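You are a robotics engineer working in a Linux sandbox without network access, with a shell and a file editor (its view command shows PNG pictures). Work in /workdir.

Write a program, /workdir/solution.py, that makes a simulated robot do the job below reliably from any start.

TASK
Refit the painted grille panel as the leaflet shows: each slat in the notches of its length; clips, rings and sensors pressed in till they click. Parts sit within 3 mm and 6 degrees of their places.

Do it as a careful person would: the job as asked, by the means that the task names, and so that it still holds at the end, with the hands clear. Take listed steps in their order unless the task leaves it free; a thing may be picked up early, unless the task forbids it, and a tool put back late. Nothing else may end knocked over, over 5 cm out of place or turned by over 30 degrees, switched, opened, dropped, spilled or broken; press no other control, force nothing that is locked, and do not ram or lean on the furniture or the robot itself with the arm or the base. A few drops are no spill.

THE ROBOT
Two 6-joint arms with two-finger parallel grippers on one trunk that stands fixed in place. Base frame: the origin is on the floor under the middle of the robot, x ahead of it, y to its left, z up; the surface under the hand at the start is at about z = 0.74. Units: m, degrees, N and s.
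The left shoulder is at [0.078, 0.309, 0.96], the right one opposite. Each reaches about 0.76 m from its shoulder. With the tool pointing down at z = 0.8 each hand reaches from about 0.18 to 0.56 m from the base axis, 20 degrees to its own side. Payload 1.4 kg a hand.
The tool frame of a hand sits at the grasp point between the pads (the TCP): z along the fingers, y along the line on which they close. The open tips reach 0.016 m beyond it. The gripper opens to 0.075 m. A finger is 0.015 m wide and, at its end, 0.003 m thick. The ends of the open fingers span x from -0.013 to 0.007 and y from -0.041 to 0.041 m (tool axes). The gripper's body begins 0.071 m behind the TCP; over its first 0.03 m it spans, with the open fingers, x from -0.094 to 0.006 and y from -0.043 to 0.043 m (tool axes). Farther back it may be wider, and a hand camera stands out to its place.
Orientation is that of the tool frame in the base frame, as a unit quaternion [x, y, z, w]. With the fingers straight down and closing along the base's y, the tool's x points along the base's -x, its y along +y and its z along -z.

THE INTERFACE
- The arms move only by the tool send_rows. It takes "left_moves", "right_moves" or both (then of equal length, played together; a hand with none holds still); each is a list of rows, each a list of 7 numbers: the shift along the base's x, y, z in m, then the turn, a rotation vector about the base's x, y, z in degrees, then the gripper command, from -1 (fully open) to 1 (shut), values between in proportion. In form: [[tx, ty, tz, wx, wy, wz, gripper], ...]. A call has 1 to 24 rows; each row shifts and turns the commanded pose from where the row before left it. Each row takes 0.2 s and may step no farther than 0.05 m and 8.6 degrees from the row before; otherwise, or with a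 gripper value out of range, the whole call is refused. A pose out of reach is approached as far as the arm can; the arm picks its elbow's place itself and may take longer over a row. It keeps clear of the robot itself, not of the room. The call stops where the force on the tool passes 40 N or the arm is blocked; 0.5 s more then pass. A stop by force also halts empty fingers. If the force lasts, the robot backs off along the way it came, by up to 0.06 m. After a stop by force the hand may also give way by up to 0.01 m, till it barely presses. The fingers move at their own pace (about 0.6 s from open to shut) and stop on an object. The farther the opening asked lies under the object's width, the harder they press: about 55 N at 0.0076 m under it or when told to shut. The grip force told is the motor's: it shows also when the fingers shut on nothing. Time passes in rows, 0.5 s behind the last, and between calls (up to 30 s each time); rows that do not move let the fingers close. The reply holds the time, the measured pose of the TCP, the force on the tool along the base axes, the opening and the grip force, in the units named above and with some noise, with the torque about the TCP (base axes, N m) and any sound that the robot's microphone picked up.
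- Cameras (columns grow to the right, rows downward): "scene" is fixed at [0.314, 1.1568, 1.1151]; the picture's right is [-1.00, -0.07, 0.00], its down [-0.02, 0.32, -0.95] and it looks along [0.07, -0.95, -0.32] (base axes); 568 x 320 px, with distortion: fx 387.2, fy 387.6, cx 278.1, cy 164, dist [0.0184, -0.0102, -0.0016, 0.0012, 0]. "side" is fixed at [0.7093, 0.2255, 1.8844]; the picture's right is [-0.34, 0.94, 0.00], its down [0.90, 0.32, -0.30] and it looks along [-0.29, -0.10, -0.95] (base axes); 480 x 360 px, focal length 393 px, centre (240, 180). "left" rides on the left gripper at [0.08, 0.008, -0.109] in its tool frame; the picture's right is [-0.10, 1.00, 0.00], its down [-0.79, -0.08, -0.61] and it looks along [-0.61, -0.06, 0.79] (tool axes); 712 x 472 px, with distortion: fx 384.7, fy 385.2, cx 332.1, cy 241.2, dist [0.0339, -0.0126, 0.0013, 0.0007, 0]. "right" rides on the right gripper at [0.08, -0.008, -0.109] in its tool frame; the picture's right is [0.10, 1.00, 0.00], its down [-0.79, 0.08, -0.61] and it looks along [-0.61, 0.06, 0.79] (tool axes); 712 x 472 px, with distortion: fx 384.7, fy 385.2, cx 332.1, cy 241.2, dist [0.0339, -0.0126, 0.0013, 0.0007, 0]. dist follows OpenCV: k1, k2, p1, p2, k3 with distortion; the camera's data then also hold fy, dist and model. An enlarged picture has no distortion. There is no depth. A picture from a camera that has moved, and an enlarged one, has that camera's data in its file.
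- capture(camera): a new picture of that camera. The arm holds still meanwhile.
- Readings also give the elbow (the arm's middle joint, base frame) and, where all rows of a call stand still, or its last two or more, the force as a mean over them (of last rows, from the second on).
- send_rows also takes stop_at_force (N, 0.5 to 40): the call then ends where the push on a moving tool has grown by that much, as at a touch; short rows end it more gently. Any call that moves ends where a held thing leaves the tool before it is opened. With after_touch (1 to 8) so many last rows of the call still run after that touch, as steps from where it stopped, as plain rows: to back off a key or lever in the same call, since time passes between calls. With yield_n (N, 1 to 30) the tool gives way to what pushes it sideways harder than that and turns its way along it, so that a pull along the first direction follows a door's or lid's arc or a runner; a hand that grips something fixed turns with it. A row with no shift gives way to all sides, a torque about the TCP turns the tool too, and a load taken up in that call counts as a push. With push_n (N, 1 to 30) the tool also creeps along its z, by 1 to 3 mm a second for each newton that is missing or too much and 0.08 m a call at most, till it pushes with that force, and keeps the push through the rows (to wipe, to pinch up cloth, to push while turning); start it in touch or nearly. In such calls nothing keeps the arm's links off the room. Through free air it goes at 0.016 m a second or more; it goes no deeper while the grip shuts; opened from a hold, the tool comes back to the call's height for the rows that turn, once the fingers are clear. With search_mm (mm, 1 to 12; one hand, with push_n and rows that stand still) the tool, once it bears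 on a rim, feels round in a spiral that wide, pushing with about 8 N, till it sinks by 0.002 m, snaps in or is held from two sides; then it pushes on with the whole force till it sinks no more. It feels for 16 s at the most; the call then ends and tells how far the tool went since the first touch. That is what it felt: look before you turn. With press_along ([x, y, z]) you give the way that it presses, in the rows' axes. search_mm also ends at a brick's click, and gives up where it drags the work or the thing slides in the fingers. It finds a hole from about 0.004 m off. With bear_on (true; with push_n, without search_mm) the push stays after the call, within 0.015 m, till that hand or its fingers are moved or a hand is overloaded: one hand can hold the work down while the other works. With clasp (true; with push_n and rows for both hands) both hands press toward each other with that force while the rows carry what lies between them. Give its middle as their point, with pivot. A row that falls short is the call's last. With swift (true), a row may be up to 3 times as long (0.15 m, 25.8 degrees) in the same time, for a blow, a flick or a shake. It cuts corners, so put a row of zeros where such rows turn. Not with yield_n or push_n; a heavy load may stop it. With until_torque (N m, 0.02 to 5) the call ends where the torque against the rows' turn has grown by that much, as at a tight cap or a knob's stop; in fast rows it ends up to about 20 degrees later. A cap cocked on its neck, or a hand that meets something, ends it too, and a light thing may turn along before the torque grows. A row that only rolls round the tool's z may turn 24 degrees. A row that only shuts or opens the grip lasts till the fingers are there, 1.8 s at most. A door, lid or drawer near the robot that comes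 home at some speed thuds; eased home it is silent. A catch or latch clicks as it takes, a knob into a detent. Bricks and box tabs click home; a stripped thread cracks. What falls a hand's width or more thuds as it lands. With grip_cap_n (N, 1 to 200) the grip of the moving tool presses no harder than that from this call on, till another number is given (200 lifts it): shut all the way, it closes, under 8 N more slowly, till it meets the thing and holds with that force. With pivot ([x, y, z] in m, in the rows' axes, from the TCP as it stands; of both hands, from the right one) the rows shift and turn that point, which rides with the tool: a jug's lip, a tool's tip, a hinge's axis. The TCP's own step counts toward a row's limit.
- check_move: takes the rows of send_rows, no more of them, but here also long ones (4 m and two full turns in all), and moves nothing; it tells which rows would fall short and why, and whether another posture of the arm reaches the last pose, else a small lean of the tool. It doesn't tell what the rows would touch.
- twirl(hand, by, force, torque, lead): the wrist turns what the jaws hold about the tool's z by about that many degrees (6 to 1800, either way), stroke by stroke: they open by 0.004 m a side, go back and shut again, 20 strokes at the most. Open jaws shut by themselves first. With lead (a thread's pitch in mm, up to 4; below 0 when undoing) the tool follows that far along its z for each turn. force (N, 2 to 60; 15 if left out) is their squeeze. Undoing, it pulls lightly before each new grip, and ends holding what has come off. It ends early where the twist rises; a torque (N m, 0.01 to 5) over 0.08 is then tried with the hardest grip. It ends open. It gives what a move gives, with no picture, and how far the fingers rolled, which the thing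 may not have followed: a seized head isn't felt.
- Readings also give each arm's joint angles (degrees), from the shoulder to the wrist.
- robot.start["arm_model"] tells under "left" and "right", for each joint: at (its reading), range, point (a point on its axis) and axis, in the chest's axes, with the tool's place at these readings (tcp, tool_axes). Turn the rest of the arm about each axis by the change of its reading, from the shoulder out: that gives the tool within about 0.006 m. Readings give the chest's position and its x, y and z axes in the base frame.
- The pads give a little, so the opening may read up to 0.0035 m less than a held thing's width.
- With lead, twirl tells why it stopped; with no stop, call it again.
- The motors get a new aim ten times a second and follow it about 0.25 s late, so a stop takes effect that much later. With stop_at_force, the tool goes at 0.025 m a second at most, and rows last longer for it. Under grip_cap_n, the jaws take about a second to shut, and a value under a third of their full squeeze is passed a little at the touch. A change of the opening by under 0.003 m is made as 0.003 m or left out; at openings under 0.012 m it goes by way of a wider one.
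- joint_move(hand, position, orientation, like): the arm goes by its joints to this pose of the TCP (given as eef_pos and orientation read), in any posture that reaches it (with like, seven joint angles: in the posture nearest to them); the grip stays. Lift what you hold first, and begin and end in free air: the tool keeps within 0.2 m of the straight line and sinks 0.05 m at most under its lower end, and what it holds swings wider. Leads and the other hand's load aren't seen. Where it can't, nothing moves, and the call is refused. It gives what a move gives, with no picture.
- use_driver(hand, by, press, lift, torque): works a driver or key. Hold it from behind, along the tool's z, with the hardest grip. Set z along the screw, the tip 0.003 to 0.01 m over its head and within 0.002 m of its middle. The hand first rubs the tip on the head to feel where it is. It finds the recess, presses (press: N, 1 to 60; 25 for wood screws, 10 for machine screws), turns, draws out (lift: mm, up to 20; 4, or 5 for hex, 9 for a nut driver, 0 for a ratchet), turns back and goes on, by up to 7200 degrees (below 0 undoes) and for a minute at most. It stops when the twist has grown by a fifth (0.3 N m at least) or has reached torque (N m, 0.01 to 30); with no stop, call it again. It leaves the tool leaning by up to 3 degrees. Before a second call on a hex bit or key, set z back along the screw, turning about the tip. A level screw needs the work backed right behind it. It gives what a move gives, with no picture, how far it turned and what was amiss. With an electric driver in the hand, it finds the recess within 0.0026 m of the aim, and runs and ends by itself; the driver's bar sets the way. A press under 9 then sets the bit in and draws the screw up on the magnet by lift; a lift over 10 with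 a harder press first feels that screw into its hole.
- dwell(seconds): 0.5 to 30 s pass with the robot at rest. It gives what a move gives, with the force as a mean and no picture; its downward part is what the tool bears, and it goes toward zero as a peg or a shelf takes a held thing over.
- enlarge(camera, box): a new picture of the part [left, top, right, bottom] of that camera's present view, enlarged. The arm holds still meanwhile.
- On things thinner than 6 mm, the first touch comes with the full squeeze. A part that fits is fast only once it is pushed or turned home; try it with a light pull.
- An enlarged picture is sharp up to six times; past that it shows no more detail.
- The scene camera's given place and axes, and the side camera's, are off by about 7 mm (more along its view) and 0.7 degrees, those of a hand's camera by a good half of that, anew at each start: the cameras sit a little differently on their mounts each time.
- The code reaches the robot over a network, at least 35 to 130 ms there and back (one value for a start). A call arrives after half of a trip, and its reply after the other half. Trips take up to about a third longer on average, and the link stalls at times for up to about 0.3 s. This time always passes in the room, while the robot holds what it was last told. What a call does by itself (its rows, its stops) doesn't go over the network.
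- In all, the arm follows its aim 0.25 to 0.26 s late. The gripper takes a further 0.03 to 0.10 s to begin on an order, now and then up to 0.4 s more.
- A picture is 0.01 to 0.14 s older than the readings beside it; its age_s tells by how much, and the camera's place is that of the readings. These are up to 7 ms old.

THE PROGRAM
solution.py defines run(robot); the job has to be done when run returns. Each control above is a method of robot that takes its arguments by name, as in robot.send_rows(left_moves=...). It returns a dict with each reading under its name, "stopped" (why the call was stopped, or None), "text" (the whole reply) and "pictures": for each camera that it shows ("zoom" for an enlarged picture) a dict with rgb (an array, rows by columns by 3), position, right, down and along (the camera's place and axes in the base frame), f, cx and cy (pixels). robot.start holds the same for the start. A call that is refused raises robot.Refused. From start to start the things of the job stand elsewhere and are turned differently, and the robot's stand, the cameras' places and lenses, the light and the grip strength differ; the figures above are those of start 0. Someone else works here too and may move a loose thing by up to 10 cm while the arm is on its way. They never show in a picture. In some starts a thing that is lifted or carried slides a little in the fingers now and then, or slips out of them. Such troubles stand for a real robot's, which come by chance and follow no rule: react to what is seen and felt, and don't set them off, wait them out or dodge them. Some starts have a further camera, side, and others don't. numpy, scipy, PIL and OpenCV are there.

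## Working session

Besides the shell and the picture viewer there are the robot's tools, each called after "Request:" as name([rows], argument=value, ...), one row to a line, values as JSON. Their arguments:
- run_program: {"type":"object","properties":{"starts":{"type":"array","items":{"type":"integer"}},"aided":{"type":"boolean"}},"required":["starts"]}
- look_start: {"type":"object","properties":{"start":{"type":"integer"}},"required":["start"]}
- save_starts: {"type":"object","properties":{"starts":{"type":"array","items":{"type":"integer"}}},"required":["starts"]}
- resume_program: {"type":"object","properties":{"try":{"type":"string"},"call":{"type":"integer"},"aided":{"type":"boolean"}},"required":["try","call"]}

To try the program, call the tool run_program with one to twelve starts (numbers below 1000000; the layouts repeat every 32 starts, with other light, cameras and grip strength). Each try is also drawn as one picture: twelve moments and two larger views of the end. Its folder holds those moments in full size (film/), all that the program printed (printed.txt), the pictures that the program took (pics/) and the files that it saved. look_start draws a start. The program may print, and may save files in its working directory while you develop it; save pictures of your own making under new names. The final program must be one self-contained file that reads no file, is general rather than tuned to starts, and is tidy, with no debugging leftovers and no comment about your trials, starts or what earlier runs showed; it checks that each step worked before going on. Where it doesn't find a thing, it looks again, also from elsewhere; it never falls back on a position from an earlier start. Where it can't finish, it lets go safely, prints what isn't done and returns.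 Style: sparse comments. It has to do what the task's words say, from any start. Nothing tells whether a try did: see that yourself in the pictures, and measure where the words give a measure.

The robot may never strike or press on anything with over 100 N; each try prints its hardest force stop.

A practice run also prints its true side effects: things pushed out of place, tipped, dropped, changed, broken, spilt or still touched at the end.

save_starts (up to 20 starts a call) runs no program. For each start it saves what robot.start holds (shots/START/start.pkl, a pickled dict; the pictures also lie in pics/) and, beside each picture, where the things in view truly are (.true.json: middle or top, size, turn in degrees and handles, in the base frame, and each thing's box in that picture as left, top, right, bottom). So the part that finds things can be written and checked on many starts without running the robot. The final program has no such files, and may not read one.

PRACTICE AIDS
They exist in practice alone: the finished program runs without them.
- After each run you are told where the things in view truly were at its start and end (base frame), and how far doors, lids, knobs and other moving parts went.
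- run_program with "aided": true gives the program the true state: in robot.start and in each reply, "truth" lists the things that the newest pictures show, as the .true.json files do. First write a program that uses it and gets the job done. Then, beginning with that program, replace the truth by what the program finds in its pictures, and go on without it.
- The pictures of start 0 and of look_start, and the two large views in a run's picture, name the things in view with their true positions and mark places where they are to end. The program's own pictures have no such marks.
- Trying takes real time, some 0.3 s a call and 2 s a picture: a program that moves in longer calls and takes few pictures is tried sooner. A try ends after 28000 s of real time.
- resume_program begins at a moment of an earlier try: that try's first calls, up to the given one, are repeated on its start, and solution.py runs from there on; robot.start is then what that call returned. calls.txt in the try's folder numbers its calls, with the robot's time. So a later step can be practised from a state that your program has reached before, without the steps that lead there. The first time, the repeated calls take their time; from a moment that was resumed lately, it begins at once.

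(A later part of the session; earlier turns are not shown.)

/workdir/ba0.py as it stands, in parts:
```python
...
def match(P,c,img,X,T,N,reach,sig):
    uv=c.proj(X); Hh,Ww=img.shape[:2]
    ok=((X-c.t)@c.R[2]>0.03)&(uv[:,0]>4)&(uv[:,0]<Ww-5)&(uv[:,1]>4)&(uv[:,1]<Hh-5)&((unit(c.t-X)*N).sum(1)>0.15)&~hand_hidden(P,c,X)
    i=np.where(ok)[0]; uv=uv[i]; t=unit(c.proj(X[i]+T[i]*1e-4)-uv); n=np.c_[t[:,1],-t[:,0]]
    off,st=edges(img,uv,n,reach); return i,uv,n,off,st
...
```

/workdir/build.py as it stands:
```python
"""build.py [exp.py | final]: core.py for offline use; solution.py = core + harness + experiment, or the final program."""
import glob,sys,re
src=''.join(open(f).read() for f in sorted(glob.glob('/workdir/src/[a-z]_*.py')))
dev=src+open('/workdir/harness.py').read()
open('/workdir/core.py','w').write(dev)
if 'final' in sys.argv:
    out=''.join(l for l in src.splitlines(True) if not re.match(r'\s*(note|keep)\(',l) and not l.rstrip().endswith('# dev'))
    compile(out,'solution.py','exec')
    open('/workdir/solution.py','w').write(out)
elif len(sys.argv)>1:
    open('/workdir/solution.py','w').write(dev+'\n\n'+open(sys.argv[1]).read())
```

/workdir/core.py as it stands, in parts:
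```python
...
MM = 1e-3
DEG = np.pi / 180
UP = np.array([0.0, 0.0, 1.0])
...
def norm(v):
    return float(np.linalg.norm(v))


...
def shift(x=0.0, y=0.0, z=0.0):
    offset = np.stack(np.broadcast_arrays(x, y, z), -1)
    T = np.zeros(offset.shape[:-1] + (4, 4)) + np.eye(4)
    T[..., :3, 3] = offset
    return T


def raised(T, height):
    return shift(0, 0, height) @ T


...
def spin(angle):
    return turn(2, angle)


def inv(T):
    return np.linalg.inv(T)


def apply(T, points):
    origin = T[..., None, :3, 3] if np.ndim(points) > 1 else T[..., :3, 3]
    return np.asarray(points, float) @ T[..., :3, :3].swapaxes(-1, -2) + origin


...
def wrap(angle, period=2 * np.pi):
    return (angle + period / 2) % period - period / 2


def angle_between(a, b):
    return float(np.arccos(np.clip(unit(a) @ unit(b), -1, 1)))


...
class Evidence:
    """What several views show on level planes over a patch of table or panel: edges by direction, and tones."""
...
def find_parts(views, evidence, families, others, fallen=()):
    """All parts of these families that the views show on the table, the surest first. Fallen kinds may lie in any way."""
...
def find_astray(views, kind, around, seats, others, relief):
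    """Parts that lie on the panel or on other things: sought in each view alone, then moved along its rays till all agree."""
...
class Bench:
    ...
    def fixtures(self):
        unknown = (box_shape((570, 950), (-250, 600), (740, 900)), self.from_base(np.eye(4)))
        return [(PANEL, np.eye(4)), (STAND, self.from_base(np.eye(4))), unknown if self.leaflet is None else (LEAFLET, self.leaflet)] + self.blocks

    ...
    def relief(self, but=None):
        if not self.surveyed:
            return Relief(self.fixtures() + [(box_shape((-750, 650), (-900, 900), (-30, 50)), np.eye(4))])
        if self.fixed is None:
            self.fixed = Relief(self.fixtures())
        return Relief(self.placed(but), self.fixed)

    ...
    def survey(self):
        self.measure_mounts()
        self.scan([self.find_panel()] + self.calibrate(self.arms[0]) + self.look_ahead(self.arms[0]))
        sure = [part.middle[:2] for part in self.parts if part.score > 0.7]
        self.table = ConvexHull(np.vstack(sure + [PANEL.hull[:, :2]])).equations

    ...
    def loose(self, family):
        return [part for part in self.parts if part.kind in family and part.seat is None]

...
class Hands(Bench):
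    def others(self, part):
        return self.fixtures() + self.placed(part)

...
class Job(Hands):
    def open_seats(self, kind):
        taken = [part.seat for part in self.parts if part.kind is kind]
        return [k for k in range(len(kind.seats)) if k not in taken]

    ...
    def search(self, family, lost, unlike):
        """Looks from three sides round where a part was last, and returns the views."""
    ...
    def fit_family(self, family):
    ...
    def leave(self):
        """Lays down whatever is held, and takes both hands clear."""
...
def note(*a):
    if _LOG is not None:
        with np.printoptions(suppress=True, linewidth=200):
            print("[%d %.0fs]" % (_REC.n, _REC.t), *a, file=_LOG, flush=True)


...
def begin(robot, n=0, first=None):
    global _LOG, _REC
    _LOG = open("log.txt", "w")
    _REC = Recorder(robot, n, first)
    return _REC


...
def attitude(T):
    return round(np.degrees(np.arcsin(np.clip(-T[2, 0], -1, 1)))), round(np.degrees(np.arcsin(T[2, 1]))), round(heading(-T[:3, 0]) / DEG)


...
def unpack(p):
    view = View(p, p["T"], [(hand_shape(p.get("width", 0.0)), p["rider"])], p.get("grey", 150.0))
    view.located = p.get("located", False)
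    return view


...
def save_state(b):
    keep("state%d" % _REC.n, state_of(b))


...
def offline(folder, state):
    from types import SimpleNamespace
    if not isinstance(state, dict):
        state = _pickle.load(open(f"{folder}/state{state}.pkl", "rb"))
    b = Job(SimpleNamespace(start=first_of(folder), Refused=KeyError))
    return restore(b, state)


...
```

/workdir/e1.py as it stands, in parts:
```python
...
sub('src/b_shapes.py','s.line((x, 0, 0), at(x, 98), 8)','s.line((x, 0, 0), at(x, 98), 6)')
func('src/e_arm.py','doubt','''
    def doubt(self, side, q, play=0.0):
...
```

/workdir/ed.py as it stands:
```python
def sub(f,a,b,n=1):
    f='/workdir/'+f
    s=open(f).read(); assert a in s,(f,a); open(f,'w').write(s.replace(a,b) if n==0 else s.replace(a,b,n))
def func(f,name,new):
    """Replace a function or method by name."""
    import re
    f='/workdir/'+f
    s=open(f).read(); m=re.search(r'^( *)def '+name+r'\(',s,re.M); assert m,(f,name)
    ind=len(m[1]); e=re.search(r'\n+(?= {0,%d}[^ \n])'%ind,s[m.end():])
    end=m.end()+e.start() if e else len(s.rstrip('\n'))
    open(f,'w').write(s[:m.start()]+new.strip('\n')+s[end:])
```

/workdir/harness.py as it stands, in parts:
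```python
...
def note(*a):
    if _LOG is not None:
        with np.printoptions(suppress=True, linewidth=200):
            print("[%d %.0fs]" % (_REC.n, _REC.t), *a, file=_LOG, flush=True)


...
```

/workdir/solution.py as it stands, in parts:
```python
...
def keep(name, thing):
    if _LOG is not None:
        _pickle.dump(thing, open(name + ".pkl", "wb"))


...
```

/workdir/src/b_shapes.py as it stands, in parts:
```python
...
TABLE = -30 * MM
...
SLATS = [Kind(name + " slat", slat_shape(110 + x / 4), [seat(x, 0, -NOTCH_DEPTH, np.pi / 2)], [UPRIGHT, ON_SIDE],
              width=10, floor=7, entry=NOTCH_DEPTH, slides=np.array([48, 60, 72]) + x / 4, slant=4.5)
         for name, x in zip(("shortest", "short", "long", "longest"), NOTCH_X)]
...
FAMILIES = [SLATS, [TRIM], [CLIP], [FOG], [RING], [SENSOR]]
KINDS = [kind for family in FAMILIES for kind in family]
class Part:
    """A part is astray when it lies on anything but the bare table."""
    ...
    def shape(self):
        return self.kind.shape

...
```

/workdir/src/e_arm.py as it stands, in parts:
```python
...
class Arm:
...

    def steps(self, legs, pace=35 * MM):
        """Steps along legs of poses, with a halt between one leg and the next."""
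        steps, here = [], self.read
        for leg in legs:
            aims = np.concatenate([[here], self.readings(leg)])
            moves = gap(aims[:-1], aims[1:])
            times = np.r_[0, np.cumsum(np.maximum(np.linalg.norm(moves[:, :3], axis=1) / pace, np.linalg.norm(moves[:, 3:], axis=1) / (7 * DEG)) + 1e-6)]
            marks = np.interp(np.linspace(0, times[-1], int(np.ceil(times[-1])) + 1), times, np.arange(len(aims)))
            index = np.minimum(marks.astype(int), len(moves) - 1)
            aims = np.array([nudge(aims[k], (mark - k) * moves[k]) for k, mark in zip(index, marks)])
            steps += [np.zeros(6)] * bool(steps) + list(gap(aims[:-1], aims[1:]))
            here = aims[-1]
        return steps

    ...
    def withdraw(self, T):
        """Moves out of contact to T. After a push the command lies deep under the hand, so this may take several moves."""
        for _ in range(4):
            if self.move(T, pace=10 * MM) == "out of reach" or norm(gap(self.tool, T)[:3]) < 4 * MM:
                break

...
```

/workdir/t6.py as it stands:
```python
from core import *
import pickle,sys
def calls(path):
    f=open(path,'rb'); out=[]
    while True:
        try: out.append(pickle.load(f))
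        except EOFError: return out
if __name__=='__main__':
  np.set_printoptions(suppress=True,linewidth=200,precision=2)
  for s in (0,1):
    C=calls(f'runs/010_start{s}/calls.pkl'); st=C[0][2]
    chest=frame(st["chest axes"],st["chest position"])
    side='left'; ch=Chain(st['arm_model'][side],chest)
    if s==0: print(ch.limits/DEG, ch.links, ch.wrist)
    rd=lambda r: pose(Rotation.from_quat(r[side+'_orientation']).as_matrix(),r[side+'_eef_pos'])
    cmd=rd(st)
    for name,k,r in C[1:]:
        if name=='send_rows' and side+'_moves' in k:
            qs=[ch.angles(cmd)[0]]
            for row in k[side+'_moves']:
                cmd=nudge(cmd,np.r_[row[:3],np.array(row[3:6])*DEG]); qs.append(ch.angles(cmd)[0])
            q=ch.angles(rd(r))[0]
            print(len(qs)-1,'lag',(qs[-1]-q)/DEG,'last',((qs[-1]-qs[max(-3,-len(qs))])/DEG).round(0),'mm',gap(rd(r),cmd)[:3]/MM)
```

```bash
cd /workdir; cat > exp/ins.py <<'EOF'
START = int(_os.getcwd().split("start")[-1]) if "start" in _os.getcwd() else 0


def print(*a, **k):
    pass


class Tester(Job):
    rng = np.random.default_rng(START)
    bias = np.zeros(3)

    def present(self, arm, place, posed, dip=0):
        target = super().present(arm, place, posed, dip)
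        note("BIAS", (self.bias / MM).round(1), attitude(target @ inv(arm.hold)))
        target, self.bias = target @ shift(*self.bias), np.zeros(3)
        return target

    def lay_in(self, arm, seat):
        kind = arm.load.kind
        for trial in range(3 if kind in SLATS else 6):
            self.bias = self.rng.uniform(-1, 1, 3) * ((3.5, 1.5, 1.5) if kind in SLATS else (2.5, 1.8, 1.5)) * MM
            super().lay_in(arm, seat)
            arm.withdraw(raised(arm.tool, kind.entry + 8 * MM))
        super().lay_in(arm, seat)


def run(robot):
    robot = begin(robot)
    job = Tester(robot)
    try:
        job.survey()
        save_state(job)
        for family in FAMILIES[:3]:
            try:
                job.fit_family(family)
            except Trouble as trouble:
                note("FAILED", trouble)
                job.leave()
    except Exception:
        note(_tb.format_exc())
    job.leave()
EOF
python3 - <<'EOF'
from ed import *
sub('src/e_arm.py','''    def steps(self, legs, pace=35 * MM):
        """Steps along legs of poses, with a halt between one leg and the next."""
        steps, here = [], self.read
''','''    def steps(self, legs, pace=35 * MM):
        """Steps along legs of poses, with a halt between one leg and the next. A load is carried gently."""
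        steps, here = [], self.read
        pace, swing = (pace, 7 * DEG) if self.load is None else (min(pace, 18 * MM), 4.5 * DEG)
''')
sub('src/e_arm.py','axis=1) / (7 * DEG)) + 1e-6)]','axis=1) / swing) + 1e-6)]')
EOF
python3 build.py exp/ins.py; cat > bench.py <<'EOF'
# offline benchmark of the search after drops
from t6 import *
import glob,re,os,time,core
np.set_printoptions(suppress=True,linewidth=220,precision=1)
K={k.name:k for k in KINDS}
def things(t): return t['things'] if isinstance(t,dict) else t
def cases(runs):
    seen=[]
    for run in runs:
        for f in sorted(glob.glob(f'runs/{run}/search*.pkl'),key=lambda f:int(re.findall(r'\d+',f)[-1])):
            d=pickle.load(open(f,'rb')); kind=K[d['lost'][0]]; T=things(d['truth'] or [])
            pan=[x for x in T if 'panel' in x['name']]
            if not pan: continue
            P=shift(*pan[0]['centre'][:2],0.77)@spin(wrap(pan[0]['yaw']*DEG,np.pi/2))
            own=[(apply(inv(P),x['centre']),x['tilt'],x['yaw']) for x in T if x['name']==kind.name]
            taken=[apply(p[1],K[p[0]].shape.middle) for p in d['state']['parts'] if p[0]==kind.name and (p[3] is not None or not p[4] and p[2]>0.7)]
            own=[o for o in own if all(norm((o[0]-t)[:2])>0.02 for t in taken)]
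            if not own: continue
            o=min(own,key=lambda o:norm((o[0]-d['lost'][1][:3,3])[:2]))
            if norm((o[0]-d['lost'][1][:3,3])[:2])>0.18: continue
            n=sum(r==run and norm(c-o[0])<0.004 for r,c in seen); seen.append((run,o[0]))
            if n<2: yield f,o
def load(f):
    d=pickle.load(open(f,'rb')); b=offline(os.path.dirname(f),d['state'])
    return b,[unpack(p) for p in d['views']],Part(K[d['lost'][0]],d['lost'][1])
if __name__=='__main__':
    C=list(cases(sys.argv[1:])); pickle.dump(C,open('tmp/cases.pkl','wb'))
    for k,(f,o) in enumerate(C):
        b,views,lost=load(f); t=time.time(); around=lost.middle; family=[x for x in FAMILIES if lost.kind in x][0]
        evidence = Evidence(views, around[:2] - 0.18, around[:2] + 0.18, TABLE, b.fixtures())
        seats = [lost.kind.seats[k] for k in b.open_seats(lost.kind)]
        found = find_parts(views, evidence, [family], b.fixtures(), family)
        found += find_astray(views, lost.kind, around, seats, b.others(lost), b.relief())
        found=[p for p in found if all(norm((p.middle-q.middle)[:2])>0.012 for q in b.loose(KINDS))]
        found.sort(key=lambda p:-p.score)
        print(k,f[9:-4].replace('start','').replace('search',''),lost.kind.name[-12:],(o[0]/MM).round().astype(int).tolist(),f't{o[1]}',''.join('L' if v.located else '-' for v in views),f'{time.time()-t:.0f}s',
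          ' '.join(('*' if norm(p.middle-o[0])<0.008 else '')+f"{'A' if p.astray else 'T'}{p.score:.2f}/d{norm(p.middle-o[0])/MM:.0f}/t{angle_between(p.T[:3,2],UP)/DEG:.0f}" for p in found[:4]),flush=True)
EOF
python3 - <<'EOF'
import pickle
d=pickle.load(open('/workdir/runs/014_start3207/'+sorted(__import__('os').listdir('/workdir/runs/014_start3207'),key=lambda s:not s.startswith('search'))[0],'rb'))
t=d['truth']; t=t['things'] if isinstance(t,dict) else t
print([x for x in t if 'panel' in x['name']])
EOF
nohup python3 bench.py 014_start3206 014_start3207 014_start3208 014_start3209 014_start5 > tmp/bench0.txt 2>&1 &
```

```text
[]
```

Request:
run_program(starts=[34,35,39,10,11,12], aided=true)

```text
start 34: the program ran to its end; ended at 1940 s after 1026 calls; force stops 0; side effects: none; picture: runs/015_start34/film.png
truly, at the start (base frame, m): shortest slat middle [0.315, 0.131, 0.751], turned -88.0 degrees; short slat middle [0.257, 0.38, 0.751], turned -101.0 degrees; long slat middle [0.276, 0.022, 0.751], turned -85.0 degrees; longest slat middle [0.35, 0.383, 0.751], turned -87.0 degrees; side trim middle [0.376, 0.61, 0.748], turned 4.0 degrees; fog light middle [0.574, 0.525, 0.757], turned 93.0 degrees; side trim middle [0.577, -0.249, 0.748], turned -70.0 degrees; fog light middle [0.617, 0.31, 0.757], turned 142.0 degrees; fog light ring middle [0.483, 0.575, 0.747], turned -165.0 degrees; fog light ring middle [0.67, 0.021, 0.747], turned -93.0 degrees; parking sensor middle [0.539, 0.721, 0.753], turned -67.0 degrees; parking sensor middle [0.454, 0.663, 0.753], turned -72.0 degrees; push clip middle [0.377, 0.041, 0.749], turned -160.0 degrees; push clip middle [0.594, 0.045, 0.749], turned -137.0 degrees; push clip middle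 [0.368, 0.11, 0.749], turned 178.0 degrees; push clip middle [0.688, -0.107, 0.749], turned -15.0 degrees
truly, at the end (base frame, m): shortest slat middle [0.442, 0.251, 0.771], turned 90.0 degrees; short slat middle [0.468, 0.251, 0.771], turned -90.0 degrees; long slat middle [0.494, 0.25, 0.771], turned -90.0 degrees; longest slat middle [0.52, 0.25, 0.771], turned -90.0 degrees; side trim middle [0.482, 0.36, 0.778], turned -76.0 degrees; fog light middle [0.574, 0.525, 0.757], turned 93.0 degrees; side trim middle [0.48, 0.141, 0.778], turned -104.0 degrees; fog light middle [0.617, 0.31, 0.757], turned 142.0 degrees; fog light ring middle [0.483, 0.575, 0.747], turned -165.0 degrees; fog light ring middle [0.67, 0.021, 0.747], turned -93.0 degrees; parking sensor middle [0.539, 0.721, 0.753], turned -67.0 degrees; parking sensor middle [0.454, 0.663, 0.753], turned -72.0 degrees; push clip middle [0.424, 0.346, 0.776], turned 146.0 degrees; push clip middle [0.537, 0.125, 0.776], turned 146.0 degrees; push clip middle [0.534, 0.374, 0.784], turned -93.0 degrees; push clip middle [0.423, 0.154, 0.776], turned 170.0 degrees

start 35: the program ran to its end; ended at 1789 s after 916 calls; force stops 0; side effects: none; picture: runs/015_start35/film.png
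truly, at the start (base frame, m): shortest slat middle [0.358, -0.236, 0.751], turned 172.0 degrees; short slat middle [0.248, 0.105, 0.751], turned -84.0 degrees; long slat middle [0.351, 0.088, 0.751], turned -83.0 degrees; longest slat middle [0.357, 0.377, 0.751], turned 13.0 degrees; side trim middle [0.647, 0.514, 0.748], turned 119.0 degrees; fog light middle [0.617, 0.293, 0.757], turned 179.0 degrees; side trim middle [0.704, -0.276, 0.748], turned 43.0 degrees; fog light middle [0.613, 0.054, 0.757], turned -176.0 degrees; fog light ring middle [0.734, 0.392, 0.747], turned -111.0 degrees; fog light ring middle [0.569, -0.223, 0.747], turned -94.0 degrees; parking sensor middle [0.419, 0.469, 0.753], turned 91.0 degrees; parking sensor middle [0.351, 0.484, 0.753], turned -21.0 degrees; push clip middle [0.564, -0.412, 0.749], turned -106.0 degrees; push clip middle [0.266, -0.301, 0.749], turned -164.0 degrees; push clip middle [0.369, -0.084, 0.749], turned -151.0 degrees; push clip middle [0.307, -0.343, 0.749], turned 159.0 degrees
truly, at the end (base frame, m): shortest slat middle [0.442, 0.101, 0.771], turned -91.0 degrees; short slat middle [0.468, 0.102, 0.771], turned -91.0 degrees; long slat middle [0.494, 0.102, 0.771], turned -91.0 degrees; longest slat middle [0.52, 0.101, 0.771], turned -91.0 degrees; side trim middle [0.479, -0.009, 0.778], turned 75.0 degrees; fog light middle [0.617, 0.293, 0.757], turned 179.0 degrees; side trim middle [0.482, 0.211, 0.778], turned 103.0 degrees; fog light middle [0.613, 0.054, 0.757], turned -176.0 degrees; fog light ring middle [0.734, 0.392, 0.747], turned -111.0 degrees; fog light ring middle [0.569, -0.223, 0.747], turned -94.0 degrees; parking sensor middle [0.419, 0.469, 0.753], turned 91.0 degrees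; parking sensor middle [0.351, 0.484, 0.753], turned -21.0 degrees; push clip middle [0.422, 0.006, 0.776], turned 177.0 degrees; push clip middle [0.535, -0.024, 0.776], turned 166.0 degrees; push clip middle [0.539, 0.225, 0.776], turned 166.0 degrees; push clip middle [0.424, 0.198, 0.776], turned 179.0 degrees

start 39: the program ran to its end; ended at 2920 s after 1375 calls; force stops 0; side effects: none; picture: runs/015_start39/film.png
truly, at the start (base frame, m): shortest slat middle [0.347, -0.038, 0.751], turned -90.0 degrees; short slat middle [0.347, 0.247, 0.751], turned -83.0 degrees; long slat middle [0.309, -0.026, 0.751], turned -95.0 degrees; longest slat middle [0.406, 0.229, 0.751], turned -92.0 degrees; side trim middle [0.347, 0.466, 0.748], turned 165.0 degrees; fog light middle [0.498, 0.536, 0.757], turned -85.0 degrees; side trim middle [0.384, -0.238, 0.748], turned 173.0 degrees; fog light middle [0.67, -0.026, 0.757], turned 94.0 degrees; fog light ring middle [0.664, 0.199, 0.747], turned -87.0 degrees; fog light ring middle [0.493, -0.387, 0.747], turned 164.0 degrees; parking sensor middle [0.636, 0.562, 0.753], turned -128.0 degrees; parking sensor middle [0.654, 0.314, 0.753], turned 33.0 degrees; push clip middle [0.607, -0.244, 0.749], turned 176.0 degrees; push clip middle [0.663, -0.084, 0.749], turned -140.0 degrees; push clip middle [0.579, -0.147, 0.75], turned -50.0 degrees; push clip middle [0.5, -0.23, 0.749], turned 134.0 degrees
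truly, at the end (base frame, m): shortest slat middle [0.351, -0.041, 0.751], turned -90.0 degrees; short slat middle [0.519, 0.101, 0.771], turned -90.0 degrees; long slat middle [0.545, 0.101, 0.771], turned -90.0 degrees; longest slat middle [0.571, 0.101, 0.771], turned -90.0 degrees; side trim middle [0.531, 0.21, 0.778], turned 104.0 degrees; fog light middle [0.498, 0.536, 0.757], turned -85.0 degrees; side trim middle [0.532, -0.009, 0.778], turned 76.0 degrees; fog light middle [0.67, -0.026, 0.757], turned 94.0 degrees; fog light ring middle [0.664, 0.199, 0.747], turned -87.0 degrees; fog light ring middle [0.493, -0.387, 0.747], turned 164.0 degrees; parking sensor middle [0.636, 0.562, 0.753], turned -128.0 degrees; parking sensor middle [0.654, 0.314, 0.753], turned 33.0 degrees; push clip middle [0.474, 0.197, 0.776], turned -149.0 degrees; push clip middle [0.315, 0.006, 0.752], turned 73.0 degrees; push clip middle [0.588, -0.023, 0.776], turned 145.0 degrees; push clip middle [0.474, 0.005, 0.776], turned 122.0 degrees

start 10: the program ran to its end; ended at 2172 s after 1020 calls; force stops 1, the hardest at 40 N; side effects: none; picture: runs/015_start10/film.png
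truly, at the start (base frame, m): shortest slat middle [0.381, -0.033, 0.751], turned -92.0 degrees; short slat middle [0.353, 0.282, 0.751], turned 87.0 degrees; long slat middle [0.301, 0.096, 0.751], turned -85.0 degrees; longest slat middle [0.385, 0.29, 0.751], turned -90.0 degrees; side trim middle [0.642, 0.574, 0.748], turned 15.0 degrees; fog light middle [0.426, 0.512, 0.757], turned 118.0 degrees; side trim middle [0.327, -0.224, 0.748], turned 19.0 degrees; fog light middle [0.731, -0.205, 0.757], turned -156.0 degrees; fog light ring middle [0.543, 0.582, 0.747], turned -95.0 degrees; fog light ring middle [0.555, -0.334, 0.747], turned -70.0 degrees; parking sensor middle [0.422, 0.154, 0.753], turned 95.0 degrees; parking sensor middle [0.652, 0.334, 0.753], turned 61.0 degrees; push clip middle [0.425, 0.09, 0.749], turned -99.0 degrees; push clip middle [0.65, 0.057, 0.749], turned -130.0 degrees; push clip middle [0.396, -0.211, 0.749], turned 162.0 degrees; push clip middle [0.491, -0.159, 0.749], turned -123.0 degrees
truly, at the end (base frame, m): shortest slat middle [0.493, 0.151, 0.771], turned -90.0 degrees; short slat middle [0.519, 0.149, 0.771], turned 90.0 degrees; long slat middle [0.544, 0.151, 0.771], turned -90.0 degrees; longest slat middle [0.57, 0.149, 0.771], turned -90.0 degrees; side trim middle [0.532, 0.26, 0.778], turned -76.0 degrees; fog light middle [0.426, 0.512, 0.757], turned 118.0 degrees; side trim middle [0.532, 0.04, 0.778], turned 76.0 degrees; fog light middle [0.731, -0.205, 0.757], turned -156.0 degrees; fog light ring middle [0.543, 0.582, 0.747], turned -95.0 degrees; fog light ring middle [0.555, -0.334, 0.747], turned -70.0 degrees; parking sensor middle [0.422, 0.154, 0.753], turned 95.0 degrees; parking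 sensor middle [0.652, 0.334, 0.753], turned 61.0 degrees; push clip middle [0.425, 0.09, 0.749], turned -99.0 degrees; push clip middle [0.65, 0.057, 0.749], turned -130.0 degrees; push clip middle [0.588, 0.274, 0.776], turned 166.0 degrees; push clip middle [0.474, 0.246, 0.776], turned -145.0 degrees

start 11: the program ran to its end; ended at 2463 s after 1206 calls; force stops 0; side effects: none; picture: runs/015_start11/film.png
truly, at the start (base frame, m): shortest slat middle [0.316, -0.019, 0.751], turned -99.0 degrees; short slat middle [0.275, 0.22, 0.751], turned -81.0 degrees; long slat middle [0.262, -0.028, 0.751], turned -84.0 degrees; longest slat middle [0.346, 0.288, 0.751], turned -88.0 degrees; side trim middle [0.669, 0.459, 0.748], turned -3.0 degrees; fog light middle [0.349, 0.472, 0.757], turned 179.0 degrees; side trim middle [0.391, -0.196, 0.748], turned -75.0 degrees; fog light middle [0.617, 0.123, 0.757], turned 81.0 degrees; fog light ring middle [0.549, 0.537, 0.747], turned 97.0 degrees; fog light ring middle [0.412, -0.397, 0.747], turned 6.0 degrees; parking sensor middle [0.454, 0.417, 0.753], turned -174.0 degrees; parking sensor middle [0.47, 0.508, 0.753], turned 135.0 degrees; push clip middle [0.51, -0.206, 0.749], turned 78.0 degrees; push clip middle [0.267, -0.176, 0.749], turned -96.0 degrees; push clip middle [0.321, -0.303, 0.749], turned -166.0 degrees; push clip middle [0.595, -0.003, 0.749], turned 22.0 degrees
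truly, at the end (base frame, m): shortest slat middle [0.443, 0.099, 0.771], turned -90.0 degrees; short slat middle [0.468, 0.098, 0.771], turned -90.0 degrees; long slat middle [0.494, 0.099, 0.771], turned -90.0 degrees; longest slat middle [0.521, 0.1, 0.771], turned 90.0 degrees; side trim middle [0.482, 0.21, 0.778], turned -76.0 degrees; fog light middle [0.349, 0.472, 0.757], turned 179.0 degrees; side trim middle [0.481, -0.01, 0.778], turned -104.0 degrees; fog light middle [0.617, 0.123, 0.757], turned 81.0 degrees; fog light ring middle [0.549, 0.537, 0.747], turned 97.0 degrees; fog light ring middle [0.412, -0.397, 0.747], turned 6.0 degrees; parking sensor middle [0.454, 0.417, 0.753], turned -174.0 degrees; parking sensor middle [0.47, 0.508, 0.753], turned 135.0 degrees; push clip middle [0.424, 0.004, 0.776], turned 145.0 degrees; push clip middle [0.424, 0.195, 0.776], turned 167.0 degrees; push clip middle [0.538, 0.223, 0.776], turned -156.0 degrees; clip block middle [0.465, -0.29, 0.748], turned -90.0 degrees

start 12: the program ran to its end; ended at 66 s after 35 calls; force stops 0; side effects: none; picture: runs/015_start12/film.png
truly, at the start (base frame, m): shortest slat middle [0.267, 0.184, 0.751], turned 94.0 degrees; short slat middle [0.225, 0.445, 0.751], turned -91.0 degrees; long slat middle [0.213, 0.076, 0.751], turned -94.0 degrees; longest slat middle [0.32, 0.326, 0.751], turned 92.0 degrees; side trim middle [0.281, 0.654, 0.748], turned 37.0 degrees; fog light middle [0.372, 0.544, 0.757], turned -87.0 degrees; side trim middle [0.25, -0.145, 0.748], turned -10.0 degrees; fog light middle [0.292, -0.007, 0.757], turned 88.0 degrees; fog light ring middle [0.433, 0.711, 0.747], turned 147.0 degrees; fog light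 ring middle [0.43, -0.049, 0.747], turned 95.0 degrees; parking sensor middle [0.27, 0.347, 0.753], turned -120.0 degrees; parking sensor middle [0.555, 0.544, 0.753], turned -122.0 degrees; push clip middle [0.573, -0.138, 0.749], turned -173.0 degrees; push clip middle [0.484, -0.234, 0.749], turned -172.0 degrees; push clip middle [0.564, 0.11, 0.749], turned -31.0 degrees; push clip middle [0.341, -0.077, 0.749], turned -79.0 degrees
truly, at the end (base frame, m): shortest slat middle [0.267, 0.184, 0.751], turned 94.0 degrees; short slat middle [0.225, 0.445, 0.751], turned -91.0 degrees; long slat middle [0.213, 0.076, 0.751], turned -94.0 degrees; longest slat middle [0.32, 0.326, 0.751], turned 92.0 degrees; side trim middle [0.281, 0.654, 0.748], turned 37.0 degrees; fog light middle [0.372, 0.544, 0.757], turned -87.0 degrees; side trim middle [0.25, -0.145, 0.748], turned -10.0 degrees; fog light middle [0.292, -0.007, 0.757], turned 88.0 degrees; fog light ring middle [0.433, 0.711, 0.747], turned 147.0 degrees; fog light ring middle [0.43, -0.049, 0.747], turned 95.0 degrees; parking sensor middle [0.27, 0.347, 0.753], turned -120.0 degrees; parking sensor middle [0.555, 0.544, 0.753], turned -122.0 degrees; push clip middle [0.573, -0.138, 0.749], turned -173.0 degrees; push clip middle [0.564, 0.11, 0.749], turned -31.0 degrees; push clip middle [0.341, -0.077, 0.749], turned -79.0 degrees; clip block middle [0.415, -0.14, 0.748], turned -90.0 degrees
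```

```bash
cd /workdir; for s in 12 34 35 39 10 11; do echo "== $s"; grep -E "TROUBLE|FAILED|Error|line [0-9]+, in" runs/015_start$s/log.txt | sed -E 's/ [0-9]+s\]/]/; s/TROUBLE //; s/push //' | cut -c1-90 | tr '\n' ';' | cut -c1-1500; echo; done; tail -12 runs/015_start12/log.txt | cut -c1-200; cat tmp/bench0.txt
```

```text
== 12

== 34

== 35

== 39

== 10

== 11
```

```bash
cd /workdir; cat > t27.py <<'EOF'
# outcome of each lay_in attempt
import re,sys
for run in sys.argv[1:]:
    L=open(f'runs/{run}/log.txt').read().split('\n'); out=[]; bias=''
    for i,l in enumerate(L):
        if 'BIAS' in l: m=re.search(r'BIAS \[(.*)\] \((-?\d+)',l); bias=[round(float(x),1) for x in m[1].split()]; tilt=m[2]
        m=re.match(r'\[(\d+).*HEIGHT (.*slat|side trim) (\S+) ',l)
        if m:
            t=re.search(r'z (\S+) tilt (\S+)',L[i+1]); z=round(float(t[1])*1000)-(771 if 'slat' in m[2] else 778)
            s=[x for x in L[i+1:i+6] if 'SITS' in x]
            v=re.findall(r'[\d.]+',s[0].split('SITS')[1].replace('float64','')) if s else None
            good=z<=1 and int(t[2])<=1
            if v:
                v=list(map(float,v)); b=v[3:6] if v[3]>v[0]+.06 else v[:3]; verdict=b[0]*v[6]>.4 and b[2]<(5 if 'slat' in m[2] else 3)
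            else: verdict=None
            out.append((m[2][-4:],good,verdict))
            if not good or not verdict: print(run[4:],m[1],m[2][-4:],'tilt',tilt,'bias',bias,'H',m[3],'z',z,'t',t[2],'GOOD' if good else 'BAD',v)
    print(run,{k:(sum(g for n,g,_ in out if n==k),sum(n==k for n,_,_ in out)) for k in ('slat','trim')})
EOF
python3 t27.py 015_start{34,35,39,10,11}
```

```text
015_start34 {'slat': (0, 0), 'trim': (0, 0)}
015_start35 {'slat': (0, 0), 'trim': (0, 0)}
015_start39 {'slat': (0, 0), 'trim': (0, 0)}
015_start10 {'slat': (0, 0), 'trim': (0, 0)}
015_start11 {'slat': (0, 0), 'trim': (0, 0)}
```

```bash
cd /workdir; ls runs/015_start12 runs/015_start12/pics | head -30 | tr '\n' ' '; sed -i 's/^def print(\*a, \*\*k):/def print(*a, **k):/' exp/ins.py; sed -i 's/            print("\[%d %.0fs\]" % (_REC.n, _REC.t), \*a, file=_LOG, flush=True)/            __import__("builtins").print("[%d %.0fs]" % (_REC.n, _REC.t), *a, file=_LOG, flush=True)/' harness.py; grep -n builtins harness.py; cat t6.py | head -20
```

```text
runs/015_start12: calls.pkl calls.txt film film.png log.txt pics printed.txt solution.py  runs/015_start12/pics: 000_left.json 000_left.png 000_right.json 000_right.png 000_scene.json 000_scene.png 000_side.json 000_side.png 006_left.json 006_left.png 009_left.json 009_left.png 012_left.json 012_left.png 014_left.json 014_left.png 017_left.json 017_left.png 019_left.json 12:            __import__("builtins").print("[%d %.0fs]" % (_REC.n, _REC.t), *a, file=_LOG, flush=True)
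from core import *
import pickle,sys
def calls(path):
    f=open(path,'rb'); out=[]
    while True:
        try: out.append(pickle.load(f))
        except EOFError: return out
if __name__=='__main__':
  np.set_printoptions(suppress=True,linewidth=200,precision=2)
  for s in (0,1):
    C=calls(f'runs/010_start{s}/calls.pkl'); st=C[0][2]
    chest=frame(st["chest axes"],st["chest position"])
    side='left'; ch=Chain(st['arm_model'][side],chest)
    if s==0: print(ch.limits/DEG, ch.links, ch.wrist)
    rd=lambda r: pose(Rotation.from_quat(r[side+'_orientation']).as_matrix(),r[side+'_eef_pos'])
    cmd=rd(st)
    for name,k,r in C[1:]:
        if name=='send_rows' and side+'_moves' in k:
            qs=[ch.angles(cmd)[0]]
            for row in k[side+'_moves']:
```

```bash
cd /workdir; cat > replay.py <<'EOF'
"""replay.py run: plays the run's own solution.py against its recorded replies, to get its log back."""
import sys,os,pickle,glob,cv2,numpy as np
folder=os.path.abspath('runs/'+sys.argv[1]); f=open(folder+'/calls.pkl','rb'); C=[]
while True:
    try: C.append(pickle.load(f))
    except EOFError: break
class Robot:
    class Refused(Exception): pass
    start=C[0][2]; n=0
    def __getattr__(self,name):
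        def call(**k):
            self.n+=1; nm,kk,r=C[self.n]; assert nm==name,(self.n,nm,name)
            for c,p in r['pictures'].items():
                if name=='capture': p['rgb']=cv2.imread(f'{folder}/pics/{self.n:03d}_{c}.png')[:,:,::-1].copy()
            return r
        return call
d='/workdir/tmp/re_'+sys.argv[1]; os.makedirs(d,exist_ok=True); os.chdir(d)
src=open(folder+'/solution.py').read().replace('print("[%d %.0fs]"','__import__("builtins").print("[%d %.0fs]"').replace('_pickle.dump(thing, open(name + ".pkl", "wb"))','pass')
g={'__name__':'sol'}; exec(compile(src,'sol','exec'),g)
try: g['run'](Robot())
finally: os.system(f'cp log.txt {folder}/log.txt')
EOF
export OMP_NUM_THREADS=1 OPENBLAS_NUM_THREADS=1; time python3 replay.py 015_start12; tail -12 runs/015_start12/log.txt | cut -c1-220; (for s in 34 39; do python3 replay.py 015_start$s; done) > tmp/r1.txt 2>&1 & (for s in 35 10 11; do python3 replay.py 015_start$s; done) > tmp/r2.txt 2>&1; wait; tail -3 tmp/r1.txt tmp/r2.txt
```

```text
  File "sol", line 1521, in view_of
  File "sol", line 1467, in look
  File "sol", line 1284, in look
  File "sol", line 1275, in picture
  File "sol", line 2256, in call
  File "/workdir/replay.py", line 14, in call
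    if name=='capture': p['rgb']=cv2.imread(f'{folder}/pics/{self.n:03d}_{c}.png')[:,:,::-1].copy()
                                 ~~~~~~~~~~~~~~~~~~~~~~~~~~~~~~~~~~~~~~~~~~~~~~~~~^^^^^^^^^^
TypeError: 'NoneType' object is not subscriptable

[5 12s] travel left [-310.  335.  210.] miss [-233.4  173.2    7.4] [ 25.5  -7.6 -56.7] None
[5 12s] SHORT None[ WARN:0@0.925] global loadsave.cpp:275 findDecoder imread_('/workdir/runs/015_start12/pics/005_left.png'): can't open/read file: check file path/integrity
Traceback (most recent call last):
  File "/workdir/replay.py", line 20, in <module>
    try: g['run'](Robot())
         ~~~~~~~~^^^^^^^^^
  File "sol", line 2401, in run
  File "sol", line 2212, in leave
  File "sol", line 1463, in park
  File "sol", line 1448, in follow
  File "sol", line 1208, in send
  File "sol", line 2256, in call
  File "/workdir/replay.py", line 12, in call
    self.n+=1; nm,kk,r=C[self.n]; assert nm==name,(self.n,nm,name)
                                         ^^^^^^^^
AssertionError: (7, 'capture', 'send_rows')

real	0m1.231s
user	0m0.937s
sys	0m0.185s
tail: option used in invalid context -- 3
```

```bash
cd /workdir; head -12 runs/015_start12/calls.txt | cut -c1-120; python3 - <<'EOF'
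from t6 import *
C=calls('runs/015_start12/calls.pkl'); print(len(C),[(i,c[0][:4]) for i,c in enumerate(C[:14])])
EOF
ls runs/015_start34/pics | wc -l;  ls runs/015_start34/pics | tail -3
```

```text
1 1.2 s send_rows
2 2.5 s send_rows
3 6.0 s send_rows
4 9.5 s send_rows
5 9.5 s capture
6 11.8 s send_rows
7 11.8 s capture
8 17.2 s send_rows
9 17.3 s capture
10 20.7 s send_rows
11 20.8 s capture
12 26.0 s send_rows
36 [(0, 'star'), (1, 'send'), (2, 'send'), (3, 'send'), (4, 'send'), (5, 'capt'), (6, 'send'), (7, 'capt'), (8, 'send'), (9, 'capt'), (10, 'send'), (11, 'capt'), (12, 'send'), (13, 'capt')]
394
966_left.png
996_left.json
996_left.png
```

```bash
cd /workdir; python3 - <<'EOF'
from ed import *
sub('replay.py',"cv2.imread(f'{folder}/pics/{self.n:03d}_{c}.png')","cv2.imread(PICS.pop(0))")
sub('replay.py',"class Robot:","PICS=sorted((f for f in glob.glob(folder+'/pics/*.png') if '/000_' not in f),key=lambda f:int(os.path.basename(f).split('_')[0]))\nassert len(PICS)==sum(c[0]=='capture' for c in C),len(PICS)\nclass Robot:")
EOF
export OMP_NUM_THREADS=1 OPENBLAS_NUM_THREADS=1; time python3 replay.py 015_start12; tail -n 14 runs/015_start12/log.txt | cut -c1-220; (for s in 34 39; do python3 replay.py 015_start$s; done) > tmp/r1.txt 2>&1 & (for s in 35 10 11; do python3 replay.py 015_start$s; done) > tmp/r2.txt 2>&1; wait; tail -n 2 tmp/r1.txt; tail -n 2 tmp/r2.txt; for s in 34 35 39 10 11; do tail -n 1 runs/015_start$s/log.txt | cut -c1-80; done
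```

```text
[33 61s] paint 0.65
[33 61s] locate right doubt 55.0 score 0.94 441 off [ 5.38 16.19 -7.11  5.06 -2.07 -3.96]
[34 66s] travel right [  29. -222.   79.] miss [-1.7  1.2  0.4] [0.2 0.2 0.5] None
[35 66s] locate right doubt 9.2 score 0.91 486 off [12.39  4.75 -1.68 -0.81  1.7   0.11]
[35 66s] Traceback (most recent call last):
  File "sol", line 2391, in run
  File "sol", line 1597, in survey
  File "sol", line 1606, in scan
  File "sol", line 1572, in calibrate
  File "sol", line 1520, in view_of
  File "sol", line 1435, in travel
  File "sol", line 1458, in follow
sol.Trouble: the hand finds no clear way

[1026 1940s] travel left [-295.  244.  209.] miss [-3.7 -0.7 -5. ] [ 0.3 -0.2 -0
[916 1789s] travel left [-287.  383.  207.] miss [-1.9 -1.3  0.3] [ 0.4 -0.6  0.
[1375 2920s] travel left [-338.  375.  209.] miss [-1.2 -1.3 -0.3] [ 0.3 -0.3  0
[1020 2172s] travel right [-336. -624.  213.] miss [ 0.6 -0.2  1.9] [-0.1  0.1 -
[1206 2462s] travel left [-286.  384.  209.] miss [-1.3 -0.4  0.8] [-0.2 -0.1 -0
real	0m6.269s
user	0m5.806s
sys	0m0.451s
```

```bash
cd /workdir; python3 t27.py 015_start{34,35,39,10,11};  for s in 34 35 39 10 11; do echo "== $s"; grep -E "TROUBLE|FAILED|Error|line [0-9]+, in" runs/015_start$s/log.txt | sed -E 's/ [0-9]+s\]/]/; s/TROUBLE a //; s/push //' | cut -c1-60 | tr '\n' ';' | cut -c1-1200; echo; done
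```

```text
== 34
[344] long slat isn't in its seat;[353] longest slat isn't where it was;[841] clip isn't where it was;

== 35
[621] side trim isn't where it was;[827] clip can't be reached as planned;

== 39
[120] shortest slat isn't where it was;[481] short slat isn't in its seat;[576] longest slat isn't where it was;[585] shortest slat isn't where it was;[592] shortest slat lies where it can't be taken;[598] shortest slat lies where it can't be taken;[604] shortest slat lies where it can't be taken;[612] long slat isn't where it was;[654] long slat isn't where it was;[662] longest slat isn't where it was;[672] long slat isn't where it was;[682] long slat isn't where it was;[724] long slat isn't where it was;[732] longest slat isn't where it was;[742] shortest slat isn't where it was;[748] shortest slat lies where it can't be taken;[755] shortest slat lies where it can't be taken;[761] shortest slat lies where it can't be taken;[767] shortest slat lies where it can't be taken;[773] shortest slat lies where it can't be taken;[779] shortest slat lies where it can't be taken;[779] FAILED a slat can't be found or fitted;[986] clip can't be reached as planned;[1006] clip isn't where it was;[1086] clip wasn't gripped;[1095] clip isn't where it was;[1170] clip isn't where it was;[1199] clip isn't where it was;[1262] clip wasn't gripped;[1276] clip can't be put in place with this hold;[1281] 

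== 10
[380] shortest slat won't go in;[385] shortest slat was put back;[869] clip lies where it can't be taken;[877] clip lies where it can't be taken;[884] clip lies where it can't be taken;[893] clip lies where it can't be taken;[901] clip lies where it can't be taken;[909] clip lies where it can't be taken;[918] clip lies where it can't be taken;[926] clip lies where it can't be taken;[935] clip lies where it can't be taken;[943] clip lies where it can't be taken;[952] clip lies where it can't be taken;[959] clip lies where it can't be taken;[968] clip lies where it can't be taken;[975] clip lies where it can't be taken;[983] clip lies where it can't be taken;[990] clip lies where it can't be taken;[997] clip lies where it can't be taken;[1004] clip lies where it can't be taken;[1011] clip lies where it can't be taken;[1019] clip lies where it can't be taken;[1019] FAILED a clip can't be found or fitted;

== 11
[651] short slat isn't in its seat;[660] shortest slat isn't where it was;[668] longest slat isn't where it was;[676] long slat isn't where it was;[688] short slat isn't where it was;[753] short slat won't go in;[759] short slat was put back;[1104] clip can't be reached as planned;
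Traceback (most recent call last):
  File "/workdir/t27.py", line 14, in <module>
    v=list(map(float,v)); b=v[3:6] if v[3]>v[0]+.06 else v[:3]; verdict=b[0]*v[6]>.4 and b[2]<(5 if 'slat' in m[2] else 3)
ValueError: could not convert string to float: '.'
```

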